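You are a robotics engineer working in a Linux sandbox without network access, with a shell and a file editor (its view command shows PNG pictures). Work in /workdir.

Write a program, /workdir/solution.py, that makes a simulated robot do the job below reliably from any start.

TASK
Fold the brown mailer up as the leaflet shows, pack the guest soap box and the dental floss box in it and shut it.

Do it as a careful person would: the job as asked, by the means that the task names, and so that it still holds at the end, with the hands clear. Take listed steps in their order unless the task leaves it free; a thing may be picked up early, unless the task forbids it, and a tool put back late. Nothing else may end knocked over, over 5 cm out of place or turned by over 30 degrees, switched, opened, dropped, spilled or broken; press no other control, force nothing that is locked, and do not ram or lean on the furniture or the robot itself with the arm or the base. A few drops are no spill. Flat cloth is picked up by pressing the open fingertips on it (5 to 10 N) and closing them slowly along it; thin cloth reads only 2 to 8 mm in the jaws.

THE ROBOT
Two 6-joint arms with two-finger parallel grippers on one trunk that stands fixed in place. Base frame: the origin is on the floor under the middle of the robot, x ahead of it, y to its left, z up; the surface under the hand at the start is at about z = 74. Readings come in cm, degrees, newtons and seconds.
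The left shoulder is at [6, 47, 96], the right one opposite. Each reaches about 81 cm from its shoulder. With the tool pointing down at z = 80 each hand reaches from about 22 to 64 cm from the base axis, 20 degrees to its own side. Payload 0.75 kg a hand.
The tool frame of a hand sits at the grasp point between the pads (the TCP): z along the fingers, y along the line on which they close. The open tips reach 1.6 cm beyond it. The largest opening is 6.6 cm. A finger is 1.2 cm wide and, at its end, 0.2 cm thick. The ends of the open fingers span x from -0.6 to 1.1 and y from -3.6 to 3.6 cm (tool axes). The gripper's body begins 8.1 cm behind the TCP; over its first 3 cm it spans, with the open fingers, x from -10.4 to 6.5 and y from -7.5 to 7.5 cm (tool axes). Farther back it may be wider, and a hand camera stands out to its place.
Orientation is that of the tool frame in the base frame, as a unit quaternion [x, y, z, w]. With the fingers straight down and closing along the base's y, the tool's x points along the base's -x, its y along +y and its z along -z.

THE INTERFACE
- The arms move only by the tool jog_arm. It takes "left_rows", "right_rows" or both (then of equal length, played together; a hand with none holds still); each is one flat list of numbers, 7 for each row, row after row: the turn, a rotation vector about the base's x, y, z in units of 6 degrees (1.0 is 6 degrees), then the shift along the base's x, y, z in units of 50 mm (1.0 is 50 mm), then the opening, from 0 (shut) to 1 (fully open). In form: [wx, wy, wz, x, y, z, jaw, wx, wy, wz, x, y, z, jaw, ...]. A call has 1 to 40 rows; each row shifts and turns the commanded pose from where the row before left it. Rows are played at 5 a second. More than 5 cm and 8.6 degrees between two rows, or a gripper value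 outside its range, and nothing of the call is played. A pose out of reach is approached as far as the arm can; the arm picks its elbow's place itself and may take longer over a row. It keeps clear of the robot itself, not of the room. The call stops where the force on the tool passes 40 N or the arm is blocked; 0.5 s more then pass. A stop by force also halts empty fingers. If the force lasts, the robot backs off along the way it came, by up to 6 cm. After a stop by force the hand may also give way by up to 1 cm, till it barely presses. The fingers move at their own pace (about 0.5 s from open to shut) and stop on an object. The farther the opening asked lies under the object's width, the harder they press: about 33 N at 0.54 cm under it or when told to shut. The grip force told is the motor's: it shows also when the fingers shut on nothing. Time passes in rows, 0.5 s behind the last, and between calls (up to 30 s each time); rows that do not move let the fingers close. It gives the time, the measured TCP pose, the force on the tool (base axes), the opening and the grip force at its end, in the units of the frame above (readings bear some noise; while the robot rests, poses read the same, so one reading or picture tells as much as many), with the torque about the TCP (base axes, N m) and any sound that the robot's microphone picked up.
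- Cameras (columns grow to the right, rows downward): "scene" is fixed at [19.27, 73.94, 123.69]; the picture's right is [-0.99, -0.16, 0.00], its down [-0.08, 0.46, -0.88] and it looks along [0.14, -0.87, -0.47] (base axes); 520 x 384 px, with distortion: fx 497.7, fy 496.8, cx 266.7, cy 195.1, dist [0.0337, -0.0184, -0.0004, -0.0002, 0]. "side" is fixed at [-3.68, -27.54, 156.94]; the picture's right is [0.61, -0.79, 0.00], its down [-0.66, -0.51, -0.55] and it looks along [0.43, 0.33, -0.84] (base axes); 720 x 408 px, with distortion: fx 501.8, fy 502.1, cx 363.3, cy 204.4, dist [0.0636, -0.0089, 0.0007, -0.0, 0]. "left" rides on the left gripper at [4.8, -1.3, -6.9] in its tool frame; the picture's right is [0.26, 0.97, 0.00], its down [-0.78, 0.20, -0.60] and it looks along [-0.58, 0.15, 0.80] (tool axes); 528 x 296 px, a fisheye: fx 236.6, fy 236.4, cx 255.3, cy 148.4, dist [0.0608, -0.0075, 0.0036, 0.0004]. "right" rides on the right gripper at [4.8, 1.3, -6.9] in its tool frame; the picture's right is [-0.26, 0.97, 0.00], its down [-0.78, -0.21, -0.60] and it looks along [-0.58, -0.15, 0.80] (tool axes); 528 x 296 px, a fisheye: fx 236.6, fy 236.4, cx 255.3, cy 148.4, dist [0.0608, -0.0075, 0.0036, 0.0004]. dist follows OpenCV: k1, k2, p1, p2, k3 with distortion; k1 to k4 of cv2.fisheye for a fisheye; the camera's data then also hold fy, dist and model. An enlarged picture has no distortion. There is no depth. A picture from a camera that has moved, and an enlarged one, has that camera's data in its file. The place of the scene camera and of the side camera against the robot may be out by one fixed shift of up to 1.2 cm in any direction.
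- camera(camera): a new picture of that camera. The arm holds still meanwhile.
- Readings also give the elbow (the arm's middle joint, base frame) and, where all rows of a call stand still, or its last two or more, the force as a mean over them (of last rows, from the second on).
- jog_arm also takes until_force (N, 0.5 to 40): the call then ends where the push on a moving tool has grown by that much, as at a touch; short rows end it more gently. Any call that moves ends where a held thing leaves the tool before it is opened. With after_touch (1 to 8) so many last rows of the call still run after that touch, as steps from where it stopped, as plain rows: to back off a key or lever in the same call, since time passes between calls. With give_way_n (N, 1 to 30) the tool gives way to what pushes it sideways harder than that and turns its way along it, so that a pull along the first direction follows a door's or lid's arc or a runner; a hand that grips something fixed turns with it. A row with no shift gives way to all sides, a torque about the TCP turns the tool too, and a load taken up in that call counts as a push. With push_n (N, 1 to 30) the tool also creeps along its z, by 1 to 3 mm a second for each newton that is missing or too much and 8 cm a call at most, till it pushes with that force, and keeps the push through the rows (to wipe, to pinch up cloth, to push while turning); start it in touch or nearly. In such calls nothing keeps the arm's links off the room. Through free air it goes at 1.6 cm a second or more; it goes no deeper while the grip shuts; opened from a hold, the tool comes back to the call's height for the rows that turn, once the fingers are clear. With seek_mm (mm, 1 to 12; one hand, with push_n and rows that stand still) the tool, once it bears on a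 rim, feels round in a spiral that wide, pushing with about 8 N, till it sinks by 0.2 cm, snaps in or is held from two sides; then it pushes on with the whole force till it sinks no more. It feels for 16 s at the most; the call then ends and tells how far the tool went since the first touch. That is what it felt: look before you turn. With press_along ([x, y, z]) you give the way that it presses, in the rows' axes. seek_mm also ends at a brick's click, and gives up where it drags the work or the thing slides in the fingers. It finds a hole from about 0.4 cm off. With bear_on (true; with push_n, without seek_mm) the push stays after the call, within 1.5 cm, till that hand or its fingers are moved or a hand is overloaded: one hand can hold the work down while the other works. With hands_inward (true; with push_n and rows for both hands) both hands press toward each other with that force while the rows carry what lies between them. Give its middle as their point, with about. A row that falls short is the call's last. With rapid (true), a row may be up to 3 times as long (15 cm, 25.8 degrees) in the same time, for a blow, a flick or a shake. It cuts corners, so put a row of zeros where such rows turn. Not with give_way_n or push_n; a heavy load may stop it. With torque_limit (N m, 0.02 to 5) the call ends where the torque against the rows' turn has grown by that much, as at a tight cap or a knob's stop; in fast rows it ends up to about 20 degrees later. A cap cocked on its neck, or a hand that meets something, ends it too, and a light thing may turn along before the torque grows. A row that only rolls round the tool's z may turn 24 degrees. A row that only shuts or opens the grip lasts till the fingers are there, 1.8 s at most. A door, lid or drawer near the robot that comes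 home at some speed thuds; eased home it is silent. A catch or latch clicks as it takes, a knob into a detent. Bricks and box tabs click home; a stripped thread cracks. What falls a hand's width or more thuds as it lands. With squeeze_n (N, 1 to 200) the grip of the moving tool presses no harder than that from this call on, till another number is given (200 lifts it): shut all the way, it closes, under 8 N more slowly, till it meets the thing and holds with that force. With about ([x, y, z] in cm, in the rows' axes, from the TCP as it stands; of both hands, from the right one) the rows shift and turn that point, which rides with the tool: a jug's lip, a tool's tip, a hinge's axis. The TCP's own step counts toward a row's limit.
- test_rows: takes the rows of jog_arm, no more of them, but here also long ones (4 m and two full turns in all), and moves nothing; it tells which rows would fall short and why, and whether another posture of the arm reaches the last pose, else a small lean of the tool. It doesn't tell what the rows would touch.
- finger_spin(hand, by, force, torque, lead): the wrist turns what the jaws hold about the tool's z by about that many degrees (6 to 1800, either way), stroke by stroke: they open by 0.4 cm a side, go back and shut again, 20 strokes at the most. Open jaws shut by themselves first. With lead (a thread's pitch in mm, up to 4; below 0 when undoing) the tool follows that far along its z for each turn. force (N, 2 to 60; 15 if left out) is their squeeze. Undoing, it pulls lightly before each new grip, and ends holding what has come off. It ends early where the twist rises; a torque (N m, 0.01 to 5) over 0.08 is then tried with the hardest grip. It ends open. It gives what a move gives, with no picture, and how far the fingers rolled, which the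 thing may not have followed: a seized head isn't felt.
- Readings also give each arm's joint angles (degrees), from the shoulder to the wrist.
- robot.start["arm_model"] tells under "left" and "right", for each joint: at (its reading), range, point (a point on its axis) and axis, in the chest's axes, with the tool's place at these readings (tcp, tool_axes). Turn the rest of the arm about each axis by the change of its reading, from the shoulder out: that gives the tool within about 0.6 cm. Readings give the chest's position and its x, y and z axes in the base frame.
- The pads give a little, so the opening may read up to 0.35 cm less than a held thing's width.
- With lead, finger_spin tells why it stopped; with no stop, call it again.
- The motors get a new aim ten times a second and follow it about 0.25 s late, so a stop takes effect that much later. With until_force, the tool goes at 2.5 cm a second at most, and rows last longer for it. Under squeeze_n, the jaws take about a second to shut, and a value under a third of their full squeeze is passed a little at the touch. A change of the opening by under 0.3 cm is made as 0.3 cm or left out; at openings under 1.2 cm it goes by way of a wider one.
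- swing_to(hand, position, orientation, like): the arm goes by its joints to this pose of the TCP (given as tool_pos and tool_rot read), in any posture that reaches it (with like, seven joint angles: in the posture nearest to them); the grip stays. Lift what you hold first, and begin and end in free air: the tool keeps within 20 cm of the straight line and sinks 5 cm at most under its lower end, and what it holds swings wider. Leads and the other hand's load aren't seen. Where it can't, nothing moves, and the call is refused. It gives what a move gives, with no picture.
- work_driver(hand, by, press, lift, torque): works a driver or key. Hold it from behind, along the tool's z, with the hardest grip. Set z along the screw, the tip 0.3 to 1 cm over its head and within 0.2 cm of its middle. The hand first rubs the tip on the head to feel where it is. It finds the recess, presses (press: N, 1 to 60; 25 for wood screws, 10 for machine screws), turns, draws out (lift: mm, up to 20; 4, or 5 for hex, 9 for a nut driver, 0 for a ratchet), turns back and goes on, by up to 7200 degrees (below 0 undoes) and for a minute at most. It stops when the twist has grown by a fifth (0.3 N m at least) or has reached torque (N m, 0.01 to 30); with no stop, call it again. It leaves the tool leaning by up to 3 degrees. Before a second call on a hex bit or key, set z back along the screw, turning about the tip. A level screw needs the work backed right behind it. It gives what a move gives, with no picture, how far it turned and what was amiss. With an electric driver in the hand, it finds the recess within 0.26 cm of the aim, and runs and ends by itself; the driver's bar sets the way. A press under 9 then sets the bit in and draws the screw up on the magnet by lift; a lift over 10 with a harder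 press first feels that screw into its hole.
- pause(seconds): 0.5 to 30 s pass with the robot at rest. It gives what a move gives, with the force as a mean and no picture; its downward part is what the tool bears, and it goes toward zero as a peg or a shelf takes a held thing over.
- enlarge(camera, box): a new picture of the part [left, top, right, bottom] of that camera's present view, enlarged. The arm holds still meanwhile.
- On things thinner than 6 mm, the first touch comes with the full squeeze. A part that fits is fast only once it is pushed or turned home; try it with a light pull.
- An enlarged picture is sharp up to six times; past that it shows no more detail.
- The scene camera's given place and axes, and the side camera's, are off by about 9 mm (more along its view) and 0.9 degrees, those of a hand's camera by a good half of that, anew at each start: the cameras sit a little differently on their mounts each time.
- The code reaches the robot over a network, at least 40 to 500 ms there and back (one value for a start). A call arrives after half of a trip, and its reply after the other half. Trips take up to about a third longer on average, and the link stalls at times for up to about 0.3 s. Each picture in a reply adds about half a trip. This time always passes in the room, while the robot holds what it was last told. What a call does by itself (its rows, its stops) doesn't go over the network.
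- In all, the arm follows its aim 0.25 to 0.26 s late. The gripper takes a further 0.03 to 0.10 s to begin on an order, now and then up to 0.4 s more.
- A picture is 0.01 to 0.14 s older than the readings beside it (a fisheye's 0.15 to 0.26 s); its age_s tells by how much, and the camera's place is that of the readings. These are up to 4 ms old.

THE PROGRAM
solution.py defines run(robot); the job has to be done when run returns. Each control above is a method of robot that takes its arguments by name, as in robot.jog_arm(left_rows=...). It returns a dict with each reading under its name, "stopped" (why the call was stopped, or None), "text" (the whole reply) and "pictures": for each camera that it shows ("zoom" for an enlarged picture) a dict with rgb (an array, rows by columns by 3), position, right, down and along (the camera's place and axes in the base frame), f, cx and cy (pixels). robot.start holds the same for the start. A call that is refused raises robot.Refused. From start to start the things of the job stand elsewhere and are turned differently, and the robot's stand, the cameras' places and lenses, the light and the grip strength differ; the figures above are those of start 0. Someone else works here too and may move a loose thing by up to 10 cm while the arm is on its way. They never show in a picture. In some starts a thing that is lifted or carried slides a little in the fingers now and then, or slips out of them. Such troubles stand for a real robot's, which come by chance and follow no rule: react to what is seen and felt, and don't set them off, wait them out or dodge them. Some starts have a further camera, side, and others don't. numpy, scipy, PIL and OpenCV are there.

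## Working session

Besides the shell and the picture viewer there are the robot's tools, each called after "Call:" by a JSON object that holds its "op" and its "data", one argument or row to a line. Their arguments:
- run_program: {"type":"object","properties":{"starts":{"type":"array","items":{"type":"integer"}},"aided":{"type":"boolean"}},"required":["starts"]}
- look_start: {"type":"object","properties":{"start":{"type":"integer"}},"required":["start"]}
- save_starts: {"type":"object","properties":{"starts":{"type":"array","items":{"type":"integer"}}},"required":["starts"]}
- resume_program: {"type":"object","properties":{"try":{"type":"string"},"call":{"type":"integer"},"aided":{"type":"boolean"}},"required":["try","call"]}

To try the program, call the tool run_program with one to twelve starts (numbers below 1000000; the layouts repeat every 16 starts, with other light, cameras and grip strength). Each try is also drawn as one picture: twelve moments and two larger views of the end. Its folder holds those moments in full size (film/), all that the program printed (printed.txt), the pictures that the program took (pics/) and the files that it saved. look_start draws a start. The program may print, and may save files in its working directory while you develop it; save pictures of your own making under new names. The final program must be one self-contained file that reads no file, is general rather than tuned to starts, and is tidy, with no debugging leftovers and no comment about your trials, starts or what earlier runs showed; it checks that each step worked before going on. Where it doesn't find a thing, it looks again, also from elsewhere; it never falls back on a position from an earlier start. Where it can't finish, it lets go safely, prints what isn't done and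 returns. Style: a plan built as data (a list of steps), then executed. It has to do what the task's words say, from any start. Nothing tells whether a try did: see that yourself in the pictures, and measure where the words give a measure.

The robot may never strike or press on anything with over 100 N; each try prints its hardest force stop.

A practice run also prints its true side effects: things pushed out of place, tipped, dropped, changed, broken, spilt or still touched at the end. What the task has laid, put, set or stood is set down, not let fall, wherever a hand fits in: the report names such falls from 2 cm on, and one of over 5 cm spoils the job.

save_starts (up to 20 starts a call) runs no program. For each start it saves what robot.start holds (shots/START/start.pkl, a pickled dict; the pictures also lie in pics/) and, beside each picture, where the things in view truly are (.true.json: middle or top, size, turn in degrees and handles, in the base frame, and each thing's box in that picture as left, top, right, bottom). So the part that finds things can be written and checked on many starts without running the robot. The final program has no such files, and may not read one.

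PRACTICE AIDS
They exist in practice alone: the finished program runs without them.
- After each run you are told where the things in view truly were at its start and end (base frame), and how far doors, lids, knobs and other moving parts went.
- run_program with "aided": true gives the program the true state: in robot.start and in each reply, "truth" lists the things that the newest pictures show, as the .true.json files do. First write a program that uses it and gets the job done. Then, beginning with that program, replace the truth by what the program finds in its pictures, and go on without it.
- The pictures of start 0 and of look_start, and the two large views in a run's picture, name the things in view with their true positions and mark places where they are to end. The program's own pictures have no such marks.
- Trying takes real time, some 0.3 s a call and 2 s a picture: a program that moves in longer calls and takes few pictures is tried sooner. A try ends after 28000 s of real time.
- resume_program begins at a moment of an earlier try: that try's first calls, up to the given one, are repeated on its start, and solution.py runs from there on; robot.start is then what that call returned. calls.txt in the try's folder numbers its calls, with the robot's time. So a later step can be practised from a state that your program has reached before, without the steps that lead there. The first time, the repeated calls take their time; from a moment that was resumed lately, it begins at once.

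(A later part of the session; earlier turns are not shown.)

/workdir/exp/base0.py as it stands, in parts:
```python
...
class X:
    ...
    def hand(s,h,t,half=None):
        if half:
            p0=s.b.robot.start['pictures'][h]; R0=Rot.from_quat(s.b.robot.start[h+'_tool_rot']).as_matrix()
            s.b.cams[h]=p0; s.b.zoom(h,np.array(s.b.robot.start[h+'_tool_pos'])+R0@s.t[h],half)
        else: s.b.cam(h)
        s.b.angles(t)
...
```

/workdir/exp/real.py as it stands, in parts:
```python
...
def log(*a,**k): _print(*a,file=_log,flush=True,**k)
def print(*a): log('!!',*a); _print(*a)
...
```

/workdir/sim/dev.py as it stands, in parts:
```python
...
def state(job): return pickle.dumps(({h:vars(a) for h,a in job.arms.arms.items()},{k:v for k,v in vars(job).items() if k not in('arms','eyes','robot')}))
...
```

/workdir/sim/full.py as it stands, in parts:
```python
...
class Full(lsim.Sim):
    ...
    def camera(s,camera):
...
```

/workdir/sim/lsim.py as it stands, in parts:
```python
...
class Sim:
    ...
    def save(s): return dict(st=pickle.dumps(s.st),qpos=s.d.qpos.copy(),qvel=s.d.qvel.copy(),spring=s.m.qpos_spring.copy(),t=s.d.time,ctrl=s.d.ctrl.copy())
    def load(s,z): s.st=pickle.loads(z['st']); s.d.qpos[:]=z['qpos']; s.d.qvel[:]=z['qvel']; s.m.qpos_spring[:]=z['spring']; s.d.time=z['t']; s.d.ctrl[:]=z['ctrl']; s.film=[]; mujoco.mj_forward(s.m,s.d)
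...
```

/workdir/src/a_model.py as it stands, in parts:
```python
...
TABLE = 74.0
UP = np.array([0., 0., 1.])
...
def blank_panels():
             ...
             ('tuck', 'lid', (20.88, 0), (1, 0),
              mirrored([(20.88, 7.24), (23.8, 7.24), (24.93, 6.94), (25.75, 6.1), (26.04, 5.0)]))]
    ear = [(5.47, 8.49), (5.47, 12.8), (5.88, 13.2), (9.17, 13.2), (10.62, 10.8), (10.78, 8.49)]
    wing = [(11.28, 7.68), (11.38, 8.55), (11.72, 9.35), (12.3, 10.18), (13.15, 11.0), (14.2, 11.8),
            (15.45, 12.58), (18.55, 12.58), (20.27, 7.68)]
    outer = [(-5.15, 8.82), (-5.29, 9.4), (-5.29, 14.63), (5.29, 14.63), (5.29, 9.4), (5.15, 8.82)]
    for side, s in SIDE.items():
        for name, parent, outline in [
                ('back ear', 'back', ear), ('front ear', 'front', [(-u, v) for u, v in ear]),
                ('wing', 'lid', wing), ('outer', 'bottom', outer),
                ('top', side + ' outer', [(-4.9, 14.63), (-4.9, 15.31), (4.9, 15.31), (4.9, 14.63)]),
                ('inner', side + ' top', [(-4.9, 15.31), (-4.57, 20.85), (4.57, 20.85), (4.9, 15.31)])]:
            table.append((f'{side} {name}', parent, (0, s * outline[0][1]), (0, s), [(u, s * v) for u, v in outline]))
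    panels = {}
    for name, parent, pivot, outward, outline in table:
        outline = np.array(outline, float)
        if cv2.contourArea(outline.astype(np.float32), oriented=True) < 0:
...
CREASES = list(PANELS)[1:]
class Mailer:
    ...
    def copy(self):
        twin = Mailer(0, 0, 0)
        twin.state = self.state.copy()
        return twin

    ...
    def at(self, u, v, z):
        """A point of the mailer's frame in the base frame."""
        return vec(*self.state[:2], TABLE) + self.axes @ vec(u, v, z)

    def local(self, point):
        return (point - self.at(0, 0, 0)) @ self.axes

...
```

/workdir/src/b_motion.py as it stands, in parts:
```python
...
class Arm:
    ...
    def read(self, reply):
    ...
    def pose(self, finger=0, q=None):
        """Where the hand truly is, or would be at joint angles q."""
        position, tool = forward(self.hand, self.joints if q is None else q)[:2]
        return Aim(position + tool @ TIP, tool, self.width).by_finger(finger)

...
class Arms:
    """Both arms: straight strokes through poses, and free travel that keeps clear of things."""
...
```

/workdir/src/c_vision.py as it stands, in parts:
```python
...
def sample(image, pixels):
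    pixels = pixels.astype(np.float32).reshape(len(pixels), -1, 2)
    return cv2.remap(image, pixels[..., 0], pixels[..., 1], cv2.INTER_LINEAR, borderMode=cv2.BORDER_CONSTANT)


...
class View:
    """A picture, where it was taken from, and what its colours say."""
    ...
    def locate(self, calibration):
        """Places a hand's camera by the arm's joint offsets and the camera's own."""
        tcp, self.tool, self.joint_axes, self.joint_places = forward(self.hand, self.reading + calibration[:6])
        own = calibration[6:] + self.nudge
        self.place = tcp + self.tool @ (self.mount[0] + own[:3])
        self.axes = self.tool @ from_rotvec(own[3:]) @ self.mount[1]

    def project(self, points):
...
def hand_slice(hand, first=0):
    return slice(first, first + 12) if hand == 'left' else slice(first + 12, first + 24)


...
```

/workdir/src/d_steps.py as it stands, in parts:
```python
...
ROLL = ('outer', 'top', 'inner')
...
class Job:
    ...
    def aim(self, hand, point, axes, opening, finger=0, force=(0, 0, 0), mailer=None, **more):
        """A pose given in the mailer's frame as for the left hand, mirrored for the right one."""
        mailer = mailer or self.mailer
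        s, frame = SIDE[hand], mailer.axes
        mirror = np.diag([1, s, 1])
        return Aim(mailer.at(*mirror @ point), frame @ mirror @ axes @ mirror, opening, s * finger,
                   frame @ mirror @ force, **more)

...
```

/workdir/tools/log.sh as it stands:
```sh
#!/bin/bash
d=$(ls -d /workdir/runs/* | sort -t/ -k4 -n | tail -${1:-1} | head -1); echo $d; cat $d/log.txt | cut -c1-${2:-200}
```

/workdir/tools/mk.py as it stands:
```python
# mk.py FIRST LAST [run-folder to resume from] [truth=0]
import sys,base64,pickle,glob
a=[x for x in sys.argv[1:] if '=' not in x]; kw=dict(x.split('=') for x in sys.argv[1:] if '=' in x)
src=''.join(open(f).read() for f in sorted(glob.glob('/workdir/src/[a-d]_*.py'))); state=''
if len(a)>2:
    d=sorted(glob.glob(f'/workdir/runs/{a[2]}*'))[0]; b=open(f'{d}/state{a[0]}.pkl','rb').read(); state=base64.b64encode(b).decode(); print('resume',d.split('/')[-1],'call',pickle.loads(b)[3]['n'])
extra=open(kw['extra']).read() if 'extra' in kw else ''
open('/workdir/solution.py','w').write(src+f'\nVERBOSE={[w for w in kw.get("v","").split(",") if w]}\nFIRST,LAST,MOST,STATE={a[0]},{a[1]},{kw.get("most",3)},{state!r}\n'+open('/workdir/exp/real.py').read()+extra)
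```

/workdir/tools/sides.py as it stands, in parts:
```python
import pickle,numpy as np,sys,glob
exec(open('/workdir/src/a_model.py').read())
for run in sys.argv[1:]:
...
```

```bash
cd /workdir && tools/log.sh 1 200 | grep -v "err M" | sed 's/ walls//' | cut -c1-110
```

```text
/workdir/runs/077_start3
l tip [ 0.03 18.29  3.98] F [-5.  3.  4.] w 0.0 42.6 1.4 6.4 85.8 87.6 87 85 [42.6 -1.6  1. ] 0
l tip [ 0.16 18.31  3.86] F [-6.  3.  4.] w 0.0 42.6 1.4 6.4 85.8 87.6 87 85 [42.6 -1.6  1. ] 0
l tip [0.19 7.8  2.54] F [ 8. -9.  0.] w 0.82 90.1 67.4 112.5 89.6 89.6 87 86 [42.7 -1.7  1. ] 0
l tip [-0.19  7.76  3.74] F [  7. -11.  -6.] w 0.82 90.3 62.9 116.8 89.8 89.8 87 85 [42.7 -1.7  1. ] 0
   TXT call 462 heard: click
l tip [-0.03  7.66  3.1 ] F [-7.  8. 21.] w 0.89 90.4 80.9 99.4 90.0 90.0 87 87 [42.8 -1.7  1. ] 0
l tip [-0.03  7.66  3.09] F [-6.  7. 20.] w 0.89 90.4 80.9 99.4 90.0 90.0 87 88 [42.8 -1.7  1. ] 0
l tip [-2.76  7.    7.43] F [ 5. -8. -4.] w 1.98 89.6 80.3 98.9 89.4 89.4 88 88 [42.8 -1.7  1. ] 0
l tip [-0.17 11.78 11.11] F [ 6. -8. -3.] w 0.0 89.6 80.3 98.9 89.4 89.4 88 88 [42.8 -1.7  1. ] 0
#29 [21] roll left side in t875 c473 M 43.4 -2.2 -0.6 | front=87 back=87 lbe=79 lfe=79 lo=88 lt=90 li=90 rbe=8
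r tip [-3.57 -6.12 10.81] F [ 5.  6. -5.] w 3.04 5.0 1.0 1.1 80.3 85.2 88 88 [42.8 -1.7  1. ] 0
l tip [-3.3   2.3   4.36] F [-6.  6.  2.] w 3.0 89.6 80.3 98.9 89.4 89.4 88 88 [42.8 -1.7  1. ] 0
l tip [-3.17  2.2   4.07] F [-5.  6.  3.] w 3.0 89.6 80.3 98.9 89.4 89.4 88 88 [42.8 -1.7  1. ] 0
l tip [-4.23  2.27  4.  ] F [-2.  3. 12.] w 0.23 89.6 80.3 98.9 89.4 89.4 90 88 [42.6 -1.8  1. ] 0
r tip [ -2.   -19.08   6.34] F [-5. -2.  3.] w 6.6 5.0 1.0 1.0 80.3 85.2 90 88 [42.6 -1.8  1. ] 0
r tip [ -1.73 -18.98   6.44] F [-2. -1. -0.] w 6.6 5.0 1.0 1.0 80.3 85.2 90 88 [42.6 -1.8  1. ] 0
r tip [ -1.78 -18.86   6.55] F [ 6.  1. -7.] w 6.6 5.0 1.0 1.0 80.3 85.2 90 88 [42.6 -1.8  1. ] 0
r tip [-1.56 -5.99 15.04] F [-6. -5.  4.] w 6.6 84.3 6.3 5.3 88.9 88.9 89 88 [42.6 -1.7  1. ] 0
r tip [ -2.2  -16.83  13.06] F [ 6.  2. -5.] w 6.6 44.4 1.4 1.4 89.0 88.9 89 88 [42.6 -1.7  1. ] 0
#30 [22] raise right side t921 c503 M 43.5 -2.2 -0.3 | rfe=83 ro=44 
r tip [ -0.38 -19.53   3.61] F [-6. -2.  4.] w 0.0 44.4 1.4 1.4 87.3 85.4 90 88 [42.6 -1.7  1. ] 0
r tip [ -0.27 -19.21   3.76] F [-2. -1.  0.] w 0.0 44.4 1.4 1.4 87.3 85.4 90 88 [42.6 -1.7  1. ] 0
   STOP call 509 stopped in row 40 (right hand): the held thing left the tool; the commanded pose is now the m
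r tip [-0.19 -8.57  2.29] F [4. 6. 0.] w 0.82 89.8 73.9 106.3 89.5 89.5 90 88 [42.7 -1.6  1. ] 0
r tip [-0.36 -8.51  3.29] F [ 7. 10. -1.] w 0.82 90.0 69.8 110.3 89.5 89.5 90 88 [42.6 -1.7  1. ] 0
   TXT call 514 heard: click
r tip [-0.15 -8.52  2.15] F [-1.  0. 13.] w 0.89 90.0 81.8 98.6 89.5 89.5 90 88 [42.7 -1.6  1. ] 0
r tip [-0.21 -8.51  1.87] F [-2. -2. 11.] w 0.92 89.6 82.0 98.4 89.5 89.5 90 88 [42.7 -1.6  1. ] 0
r tip [-2.77 -7.88  6.9 ] F [ 6.  7. -5.] w 2.01 89.6 81.6 97.6 89.4 89.4 90 88 [42.7 -1.6  1. ] 0
r tip [ -0.32 -12.88  10.6 ] F [ 6.  7. -3.] w 0.0 89.6 81.6 97.6 89.4 89.4 90 88 [42.7 -1.6  1. ] 0
#31 [23] roll right side in t961 c525 M 43.6 -1.8 -0.2 | lbe=89 lfe=89 rbe=89 rfe=89 ro=89 rt=89 ri=89 
```

```bash
cd /workdir && export OMP_NUM_THREADS=1 && tools/e <<'EOF'
sub(D,"at(8.5, 2, force=-5 * UP, rows=4)","at(8.7, 2, force=-5 * UP, rows=4)")
EOF
cat > tools/flicks.py <<'EOF'
import pickle,numpy as np,sys,glob
exec(open('/workdir/src/a_model.py').read())
for d in sorted(sum([glob.glob(f'/workdir/runs/{r}*/views.pkl') for r in sys.argv[1:]],[])):
    R=pickle.load(open(d,'rb')); last={}
    for r in R:
        if r['kind']=='track' and r['step'] in(4,5,9,10,16,19): last[r['n']]=r
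    out=[]
    for r in last.values():
        h='left' if r['step'] in(4,9,19) else 'right'; ns=['outer','top','inner'] if r['step']>15 else ['back ear' if r['step']<6 else 'front ear']
        f=lambda s:','.join('%.0f'%s[3+CREASES.index(h+' '+n)] for n in ns)
        out.append(f"{h[0]}{f(r['true'])}"+(f"({f(r['got'])})" if r['step']>15 else ''))
    print(d.split('/')[-2],*out)
EOF
python3 tools/flicks.py 064 072 073
```

```text
064_start0 l17 r20 l18 r18 r5,1,1(5,0,1) l0,0,8(1,3,3) l11,2,9(10,4,4)
064_start3 l10 r10 l16 r18 r3,1,1(1,2,2) r7,1,1(5,2,2) l0,0,5(-0,2,3) l-0,1,6(-0,3,3) l3,1,6(3,3,3)
072_start2 l15 r17 l18 r20 r-0,0,10(0,4,4) l0,0,8(-1,3,3) l4,1,9(3,5,4)
072_start4 l16 r19 l18 r16 r6,1,1(5,2,2) l6,1,1(3,3,3)
072_start5 l18 r17 l21 r20 r0,0,10(-1,5,4) l4,1,1(4,1,2) r3,1,11(3,6,6)
072_start7 l18 r19 l20 r20 r0,0,8(0,3,3) r5,1,10(5,5,5) l0,0,10(-1,4,4) l11,3,12(8,5,5)
073_start1 l18 r14 l17 r18 r0,0,7(-2,4,4) r5,1,8(4,5,5) l0,-0,6(-1,3,3) l6,1,7(5,4,4)
073_start10 l14 r14 l17 r19 r0,0,8(-1,3,3) r5,1,9(4,4,4) l6,1,1(5,2,2)
073_start3 l0 l1 l9 r14 l15 r17 r3,1,1(1,2,3) r3,1,1(1,2,3) r3,1,1(1,2,3) r7,1,1(6,2,2) l0,-0,5(-0,2,2) l3,1,6(3,3,3)
073_start6 l18 r16 l21 r18 r4,1,1(3,1,2) l0,0,9(1,3,4)
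073_start8 l18 r14 l18 r19 r0,0,7(0,2,3) r4,1,8(4,3,4) l0,0,8(1,3,3) l2,1,9(2,3,3)
073_start9 l16 r17 l20 r20 r-0,0,8(-1,3,4) r4,1,9(3,5,5) l0,0,7(-0,3,3) l3,1,8(4,4,4)
```

```bash
cd /workdir && export OMP_NUM_THREADS=1 && ls runs/073_start3/film; cat > /tmp/top.py <<'EOF'
import sys,pickle,glob
exec(''.join(open(f).read() for f in sorted(glob.glob('/workdir/src/[a-d]_*.py'))))
from PIL import Image
outs=[]
for run in sys.argv[1:]:
    R=pickle.load(open(f'/workdir/runs/{run}/views.pkl','rb')); r=R[0]; cal=R[1]['cal']
    G=np.stack(np.meshgrid(np.arange(95,10,-0.25),np.arange(60,-60,-0.25),TABLE,indexing='ij'),-1)[:,:,0]; acc=np.zeros(G.shape); w=np.zeros(G.shape[:2])
    for p,h,q in r['views'][:6]:
        v=View(p,h,q); v.locate(cal[hand_slice(h)]); px=v.project(G); o=sample(v.open,px); acc+=sample(p['rgb'].astype(np.float32),px)*o[...,None]; w+=o
    im=(acc/np.maximum(w,0.01)[...,None]).astype(np.uint8).copy()
    for x in range(20,95,10):
        for y in range(-50,51,10): cv2.circle(im,(int((60-y)*4),int((95-x)*4)),2 if (x,y)!=(40,0) else 4,(255,0,0),-1)
    outs.append(im)
Image.fromarray(np.hstack(outs)).save('/workdir/view/a.png')
EOF
python3 /tmp/top.py 073_start3 073_start10; python3 -c "
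from PIL import Image
a=Image.open('view/a.png'); b=Image.open('runs/077_start3/film/'+sorted(__import__('os').listdir('runs/077_start3/film'))[0]).convert('RGB').resize((544,340)); im=Image.new('RGB',(a.width+544,340)); im.paste(a,(0,0)); im.paste(b,(a.width,0)); im.save('view/a.png')"
```

```text
00_0s.png
01_44s.png
02_80s.png
03_133s.png
04_196s.png
05_322s.png
06_465s.png
07_676s.png
08_795s.png
09_982s.png
10_1150s.png
11_1397s.png
```

View /workdir/view/a.png

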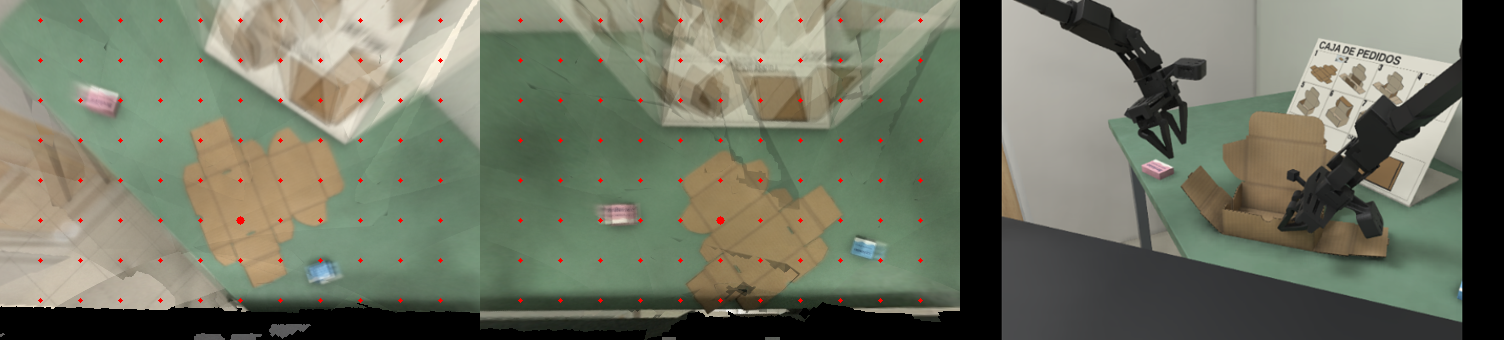

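```bash
cd /workdir && export OMP_NUM_THREADS=1 && cat > exp/x_rep2.py <<'EOF'

_stroke=Arms.stroke
def _rep_stroke(A,paths,**k):
    spy=A.robot
    (hand,path),=list(paths.items())[:1]
    cuts=[0,len(path)] if len(paths)<2 else [0,1,2,3] if len(path)==3 else [0,3,5,8,len(path)]
    for i,j in zip(cuts,cuts[1:]):
        _stroke(A,{h:p[i:j] for h,p in paths.items()},**k); a=A[hand]
        if len(paths)>1:
            spy.camera(camera=hand); t=spy.true
            log(hand[0],'aim',t.local(a.aim.point)[1:],'tip',t.local(a.pose(a.aim.finger).point),'F',a.force.round(),*[round(t[hand+' '+n]) for n in ROLL],t.state[:3]); spy.fresh=set()
Arms.stroke=_rep_stroke
EOF
python3 tools/mk.py 19 16 073_start3 most=2 extra=exp/x_rep2.py
```

```text
resume 073_start3 call 311
```

Call:
{"op": "resume_program", "data": {
  "try": "073_start3",
  "call": 311,
  "aided": true
}}

```text
start 3: the program ran to its end; ended at 607 s after 24 calls; force stops 0; side effects: order box is still touched; picture: runs/078_start3/film.png
truly, at the start (base frame, cm): brown mailer middle [43.6, 0.8, 74.1], turned -157.0 degrees; guest soap box middle [67.2, 34.4, 74.9], turned 73.0 degrees; brown mailer inside top [43.8, 0.5, 74.3], turned -157.0 degrees; dental floss box middle [26.8, -20.0, 74.8], turned -71.0 degrees; brown mailer right back ear middle [36.8, -10.6, 74.1], turned to 0.0 degrees (shut 90.0, open 0.0); brown mailer right wall top middle [29.8, -5.0, 74.1], turned to -0.0 degrees (shut 90.0, open 0.0); brown mailer right outer wall middle [32.8, -3.7, 74.1], turned to -0.0 degrees (shut 90.0, open 0.0); brown mailer right inner wall middle [26.9, -6.2, 74.1], turned to -0.0 degrees (shut 90.0, open 0.0); brown mailer right lid wing middle [40.8, -17.7,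 74.1], turned to 0.0 degrees (shut 90.0, open 0.0); brown mailer back wall middle [46.8, -6.6, 74.1], turned to -0.0 degrees (shut 90.0, open 0.0); brown mailer right front ear middle [30.7, 3.9, 74.1], turned to -0.0 degrees (shut 90.0, open 0.0); brown mailer lid middle [49.8, -13.9, 74.1], turned to -0.0 degrees (shut 90.0, open 0.0); brown mailer front wall middle [40.5, 8.2, 74.1], turned to 0.0 degrees (shut 90.0, open 0.0); brown mailer left front ear middle [50.4, 12.3, 74.1], turned to -0.0 degrees (shut 90.0, open 0.0); brown mailer tuck flap middle [52.8, -20.8, 74.1], turned to -0.0 degrees (shut 90.0, open 0.0); brown mailer left back ear middle [56.6, -2.3, 74.1], turned to 0.0 degrees (shut 90.0, open 0.0)
truly, at the end (base frame, cm): brown mailer middle [43.3, -2.8, 74.1], turned -89.0 degrees; guest soap box middle [56.1, 31.6, 74.9], turned 68.0 degrees; brown mailer inside top [43.7, -2.8, 74.3], turned -89.0 degrees; dental floss box middle [34.8, -36.5, 74.8], turned -103.0 degrees; brown mailer front wall middle [37.9, -2.9, 77.0], turned to 84.8 degrees (shut 90.0, open 0.0); brown mailer back wall middle [48.7, -2.8, 77.1], turned to 85.3 degrees (shut 90.0, open 0.0); brown mailer left outer wall middle [43.1, 8.9, 74.2], turned to 0.6 degrees (shut 90.0, open 0.0); brown mailer left front ear middle [37.3, 7.8, 76.9], turned to -11.3 degrees (shut 90.0, open 0.0); brown mailer left back ear middle [48.9, 8.0, 76.9], turned to -9.1 degrees (shut 90.0, open 0.0); brown mailer lid middle [49.4, -2.7, 84.9], turned to -0.6 degrees (shut 90.0, open 0.0); brown mailer right front ear middle [40.2, -11.7, 77.1], turned to 80.4 degrees (shut 90.0, open 0.0); brown mailer right back ear middle [46.5, -11.4, 77.1], turned to 85.4 degrees (shut 90.0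, open 0.0); brown mailer left wall top middle [43.1, 12.2, 74.2], turned to 0.2 degrees (shut 90.0, open 0.0); brown mailer right lid wing middle [49.8, -12.5, 84.9], turned to -7.7 degrees (shut 90.0, open 0.0); brown mailer left lid wing middle [49.2, 7.1, 84.9], turned to 1.2 degrees (shut 90.0, open 0.0); brown mailer right outer wall middle [43.4, -14.6, 74.4], turned to 4.4 degrees (shut 90.0, open 0.0)
truly, parts that move: brown mailer right back ear turns from 90 (shut) to 0 (open) degrees: 0 at the start, -34.1 to 144.7 on the way, 85.4 at the end; brown mailer right wall top turns from 90 (shut) to 0 (open) degrees: -0 at the start, -0 to 11.5 on the way, 0.8 at the end; brown mailer right outer wall turns from 90 (shut) to 0 (open) degrees: -0 at the start, -0 to 17.6 on the way, 4.4 at the end; brown mailer right inner wall turns from 90 (shut) to 0 (open) degrees: -0 at the start, -0 to 10.4 on the way, 0.9 at the end; brown mailer right lid wing turns from 90 (shut) to 0 (open) degrees: 0 at the start, -19.1 to 0.1 on the way, -7.7 at the end; brown mailer back wall turns from 90 (shut) to 0 (open) degrees: -0 at the start, -0 to 86.4 on the way, 85.3 at the end; brown mailer right front ear turns from 90 (shut) to 0 (open) degrees: -0 at the start, -37.1 to 149.7 on the way, 80.4 at the end; brown mailer lid turns from 90 (shut) to 0 (open) degrees: -0 at the start, -0.8 to 0.4 on the way, -0.6 at the end
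```

```bash
cd /workdir && tools/log.sh 1 130 | grep -v "err M"
```

```text
/workdir/runs/078_start3
r aim [-22.13   0.15] tip [  0.81 -22.15   0.3 ] F [-5. -4. 12.] 1 0 0 [43.2 -2.7  1. ]
r aim [-21.53   0.15] tip [  0.82 -22.13   0.28] F [-10. -11.  12.] 1 0 0 [43.2 -2.7  1. ]
r aim [-21.43   0.15] tip [  0.69 -21.55   0.29] F [ -2. -14.   9.] 0 0 0 [43.3 -2.8  1. ]
r aim [-21.16   2.23] tip [ -0.13 -19.86   2.07] F [ 1. -3. -4.] 10 10 10 [43.3 -2.8  1. ]
r aim [-20.48   3.48] tip [ -0.49 -19.1    2.96] F [ 2. -1. -5.] 15 10 9 [43.3 -2.8  1. ]
r aim [-19.52   4.52] tip [ -0.53 -18.72   3.58] F [-1. -2. -5.] 18 12 10 [43.3 -2.8  1. ]
r aim [-22.36   2.88] tip [  0.51 -22.26   2.89] F [ 7.  3. -6.] 4 1 1 [43.3 -2.8  1. ]
#20 [16] lift right side t606 c335 M 44.2 -3.3 -0.3 | front=83 back=84 lbe=-10 lfe=-13 li=4 rbe=85 rfe=84 rw=-8 
```

```bash
cd /workdir && ls && wc src/*.py && mkdir -p keep && cp -r src keep/src_078 && cat src/a_model.py
```

```text
exp
keep
pics
runs
shots
sim
solution.py
src
start0
tools
view
  241  1187  8989 src/a_model.py
  327  1945 16604 src/b_motion.py
  413  2623 21811 src/c_vision.py
  807  4864 42252 src/d_steps.py
 1788 10619 89656 total
"""Folds a roll-end mailer, packs two small boxes in it and shuts it.

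Lengths are in cm. The mailer's frame has its origin on the table under the middle of
the bottom panel, u (first axis) toward the lid, v (second axis) to the left, z up.
"""
import re
from collections import Counter, namedtuple
from contextlib import suppress
from functools import partial

import cv2
import numpy as np
from scipy.optimize import minimize
from scipy.spatial.transform import Rotation

SIDE = {'left': 1, 'right': -1}
OTHER = {'left': 'right', 'right': 'left'}
TABLE = 74.0
UP = np.array([0., 0., 1.])


class Failed(Exception):
    """A step could not be done."""


# ---------------------------------------------------------------- geometry

def vec(*values):
    return np.array(values, float)


def unit(v):
    return np.asarray(v, float) / np.linalg.norm(v)


def sin(degrees):
    return np.sin(np.radians(degrees))


def cos(degrees):
    return np.cos(np.radians(degrees))


def wrap(degrees, period=360):
    return (degrees + period / 2) % period - period / 2


def turn(axis, degrees):
    """Rotation matrix about a unit axis."""
    x, y, z = axis
    k = np.array([[0, -z, y], [z, 0, -x], [-y, x, 0]], float)
    return np.eye(3) + sin(degrees) * k + (1 - cos(degrees)) * k @ k


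def rot_y(degrees):
    c, s = cos(degrees), sin(degrees)
    return np.array([[c, 0, s], [0, 1, 0], [-s, 0, c]])


def rot_z(degrees):
    c, s = cos(degrees), sin(degrees)
    return np.array([[c, -s, 0], [s, c, 0], [0, 0, 1]])


def to_rotvec(matrix):
    return Rotation.from_matrix(matrix).as_rotvec(degrees=True)


def from_rotvec(degrees):
    return Rotation.from_rotvec(degrees, degrees=True).as_matrix()


# ---------------------------------------------------------------- the arm and its hand

UPPER_ARM, ELBOW_BEND, FOREARM, WRIST_TO_TCP = 30.585, 11.23, 30.0, 19.97
LONGEST_REACH = 59.6
JOINT_LOW = vec(-172, -102, 4, -172, -103, -172)
JOINT_HIGH = vec(172, 68, 176, 172, 124, 172)
FULL_OPEN = 6.6
TIP = vec(0.33, 0, 1.6)


def shoulder(hand):
    return vec(6, 47 * SIDE[hand], 96)


def forward(hand, q):
    """TCP position and axes, and each joint's axis and place, at joint angles q."""
    s, base = -SIDE[hand], shoulder(hand)
    waist = rot_z(s * q[0])
    elbow = base + waist @ rot_y(q[1] + ELBOW_BEND)[:, 2] * UPPER_ARM
    fore = waist @ rot_y(q[1] + q[2])
    wrist = elbow + fore[:, 2] * FOREARM
    rolled = fore @ rot_z(s * q[3])
    tool = rolled @ rot_y(q[4]) @ rot_z(s * q[5])
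    axes = np.array([s * UP, waist[:, 1], waist[:, 1], s * fore[:, 2], rolled[:, 1], s * tool[:, 2]])
    return wrist + tool[:, 2] * WRIST_TO_TCP, tool, axes, np.array([base, base, elbow, wrist, wrist, wrist])


def inverse(hand, position, tool):
    """The two sets of joint angles for a TCP pose, and by how much it is out of reach."""
    s = -SIDE[hand]
    d = position - tool[:, 2] * WRIST_TO_TCP - shoulder(hand)
    distance = np.linalg.norm(d)
    reach = min(distance, LONGEST_REACH)
    heading = np.degrees(np.arctan2(d[1], d[0]))
    lean = np.degrees(np.arccos(d[2] / distance))
    upper = lean - np.degrees(np.arccos((UPPER_ARM ** 2 + reach ** 2 - FOREARM ** 2) / (2 * UPPER_ARM * reach)))
    fore = lean + np.degrees(np.arccos((FOREARM ** 2 + reach ** 2 - UPPER_ARM ** 2) / (2 * FOREARM * reach)))
    w = (rot_z(heading) @ rot_y(fore)).T @ tool
    arm = [s * heading, upper - ELBOW_BEND, fore - upper + ELBOW_BEND]
    sets = [np.r_[arm, np.degrees([s * np.arctan2(g * w[1, 2], g * w[0, 2]), g * np.arccos(np.clip(w[2, 2], -1, 1)),
                                   s * np.arctan2(g * w[2, 1], -g * w[2, 0])])] for g in (1, -1)]
    return sets, distance - reach


def corners(xs, ys, zs):
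    return np.array([(x, y, z) for x in xs for y in ys for z in zs], float)


def hand_parts(hand, opening):
    """Convex parts of a hand in its tool frame: two fingers, then the body."""
    w = opening / 2
    finger = np.vstack([corners((-0.2, 0.85), (w, w + 0.17), (1.6,)), corners((-0.9, 1.3), (w,), (-1.0,)),
                        corners((-2.9, 2.7), (w + 0.5, w + 2.9), (-4.8,)),
                        corners((-2.1, 2.1), (w + 0.5, w + 2.9), (-8.0,))])
    lens = -1.4 * SIDE[hand]
    return [finger, finger * (1, -1, 1),
            corners((-2.3, 1.8), (-7.5, 7.5), (-10.4, -8.05)),
            corners((1.8, 6.6), (lens - 1.2, lens + 1.2), (-9.6, -7.1)),
            corners((-12, -3.8), (-2.2, 2.2), (-13.5, -9.8)),
            corners((-4, 3.1), (-2.4, 2.4), (-17, -8.1))]


# ---------------------------------------------------------------- the mailer

CARD = 0.3
HALF_DEPTH, HALF_WIDTH = 5.15, 8.82
EAR_HINGE, WING_HINGE, INNER_HINGE = 8.49, 7.68, 15.31
LID_HINGE, TUCK_HINGE = 10.95, 20.88


def blank_panels():
    """Each panel's parent, hinge and outline as it lies in the flat blank."""
    def mirrored(half):
        return half + [(u, -v) for u, v in half[::-1]]

    table = [('bottom', None, (0, 0), (1, 0), mirrored([(-5.15, 8.82), (5.15, 8.82)])),
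             ('front', 'bottom', (-5.15, 0), (-1, 0), mirrored([(-10.9, 8.49), (-5.15, 8.49)])),
             ('back', 'bottom', (5.15, 0), (1, 0), mirrored([(5.15, 8.49), (10.95, 8.49)])),
             ('lid', 'back', (10.95, 0), (1, 0), mirrored([(10.95, 7.68), (20.88, 7.68)])),
             ('tuck', 'lid', (20.88, 0), (1, 0),
              mirrored([(20.88, 7.24), (23.8, 7.24), (24.93, 6.94), (25.75, 6.1), (26.04, 5.0)]))]
    ear = [(5.47, 8.49), (5.47, 12.8), (5.88, 13.2), (9.17, 13.2), (10.62, 10.8), (10.78, 8.49)]
    wing = [(11.28, 7.68), (11.38, 8.55), (11.72, 9.35), (12.3, 10.18), (13.15, 11.0), (14.2, 11.8),
            (15.45, 12.58), (18.55, 12.58), (20.27, 7.68)]
    outer = [(-5.15, 8.82), (-5.29, 9.4), (-5.29, 14.63), (5.29, 14.63), (5.29, 9.4), (5.15, 8.82)]
    for side, s in SIDE.items():
        for name, parent, outline in [
                ('back ear', 'back', ear), ('front ear', 'front', [(-u, v) for u, v in ear]),
                ('wing', 'lid', wing), ('outer', 'bottom', outer),
                ('top', side + ' outer', [(-4.9, 14.63), (-4.9, 15.31), (4.9, 15.31), (4.9, 14.63)]),
                ('inner', side + ' top', [(-4.9, 15.31), (-4.57, 20.85), (4.57, 20.85), (4.9, 15.31)])]:
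            table.append((f'{side} {name}', parent, (0, s * outline[0][1]), (0, s), [(u, s * v) for u, v in outline]))
    panels = {}
    for name, parent, pivot, outward, outline in table:
        outline = np.array(outline, float)
        if cv2.contourArea(outline.astype(np.float32), oriented=True) < 0:
            outline = outline[::-1]
        panels[name] = dict(parent=parent, pivot=vec(*pivot, CARD / 2), axis=vec(outward[1], -outward[0], 0),
                            outline=outline)
    return panels


PANELS = blank_panels()
CREASES = list(PANELS)[1:]


class Mailer:
    """Where the mailer lies and how far each crease is folded: x, y, heading, then the creases."""

    def __init__(self, x, y, heading):
        self.state = np.r_[x, y, heading, np.zeros(len(CREASES))]

    def __getitem__(self, crease):
        return self.state[3 + CREASES.index(crease)]

    def __setitem__(self, crease, degrees):
        self.state[3 + CREASES.index(crease)] = degrees

    def copy(self):
        twin = Mailer(0, 0, 0)
        twin.state = self.state.copy()
        return twin

    def but(self, folds):
        twin = self.copy()
        for crease, degrees in folds.items():
            twin[crease] = degrees
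        return twin

    @property
    def axes(self):
        return rot_z(self.state[2])

    def at(self, u, v, z):
        """A point of the mailer's frame in the base frame."""
        return vec(*self.state[:2], TABLE) + self.axes @ vec(u, v, z)

    def local(self, point):
        return (point - self.at(0, 0, 0)) @ self.axes

    def frames(self):
        """For each panel, the rotation and shift that take its flat points to where they are."""
        frames = {'bottom': (self.axes, self.at(0, 0, 0))}
        for name, degrees in zip(CREASES, self.state[3:]):
            panel = PANELS[name]
            axes, shift = frames[panel['parent']]
            own = axes @ turn(panel['axis'], degrees)
            frames[name] = (own, shift + (axes - own) @ panel['pivot'])
        return frames

    def point(self, panel, u, v, z=CARD / 2):
        """Where a point of the flat blank is now."""
        axes, shift = self.frames()[panel]
        return axes @ vec(u, v, z) + shift


# ---------------------------------------------------------------- the goods

GOODS = {'guest soap box': vec(6.8, 4.4, 1.8), 'dental floss box': vec(5.2, 4.0, 1.7)}


class Good:
    """One of the small boxes: the middle of its underside, and the heading of its long side."""

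    def __init__(self, name, place, heading):
        self.name, self.size, self.place, self.heading = name, GOODS[name], vec(*place), heading

    def corners(self):
        return (corners((-0.5, 0.5), (-0.5, 0.5), (0, 1)) * self.size) @ rot_z(self.heading).T + self.place
```

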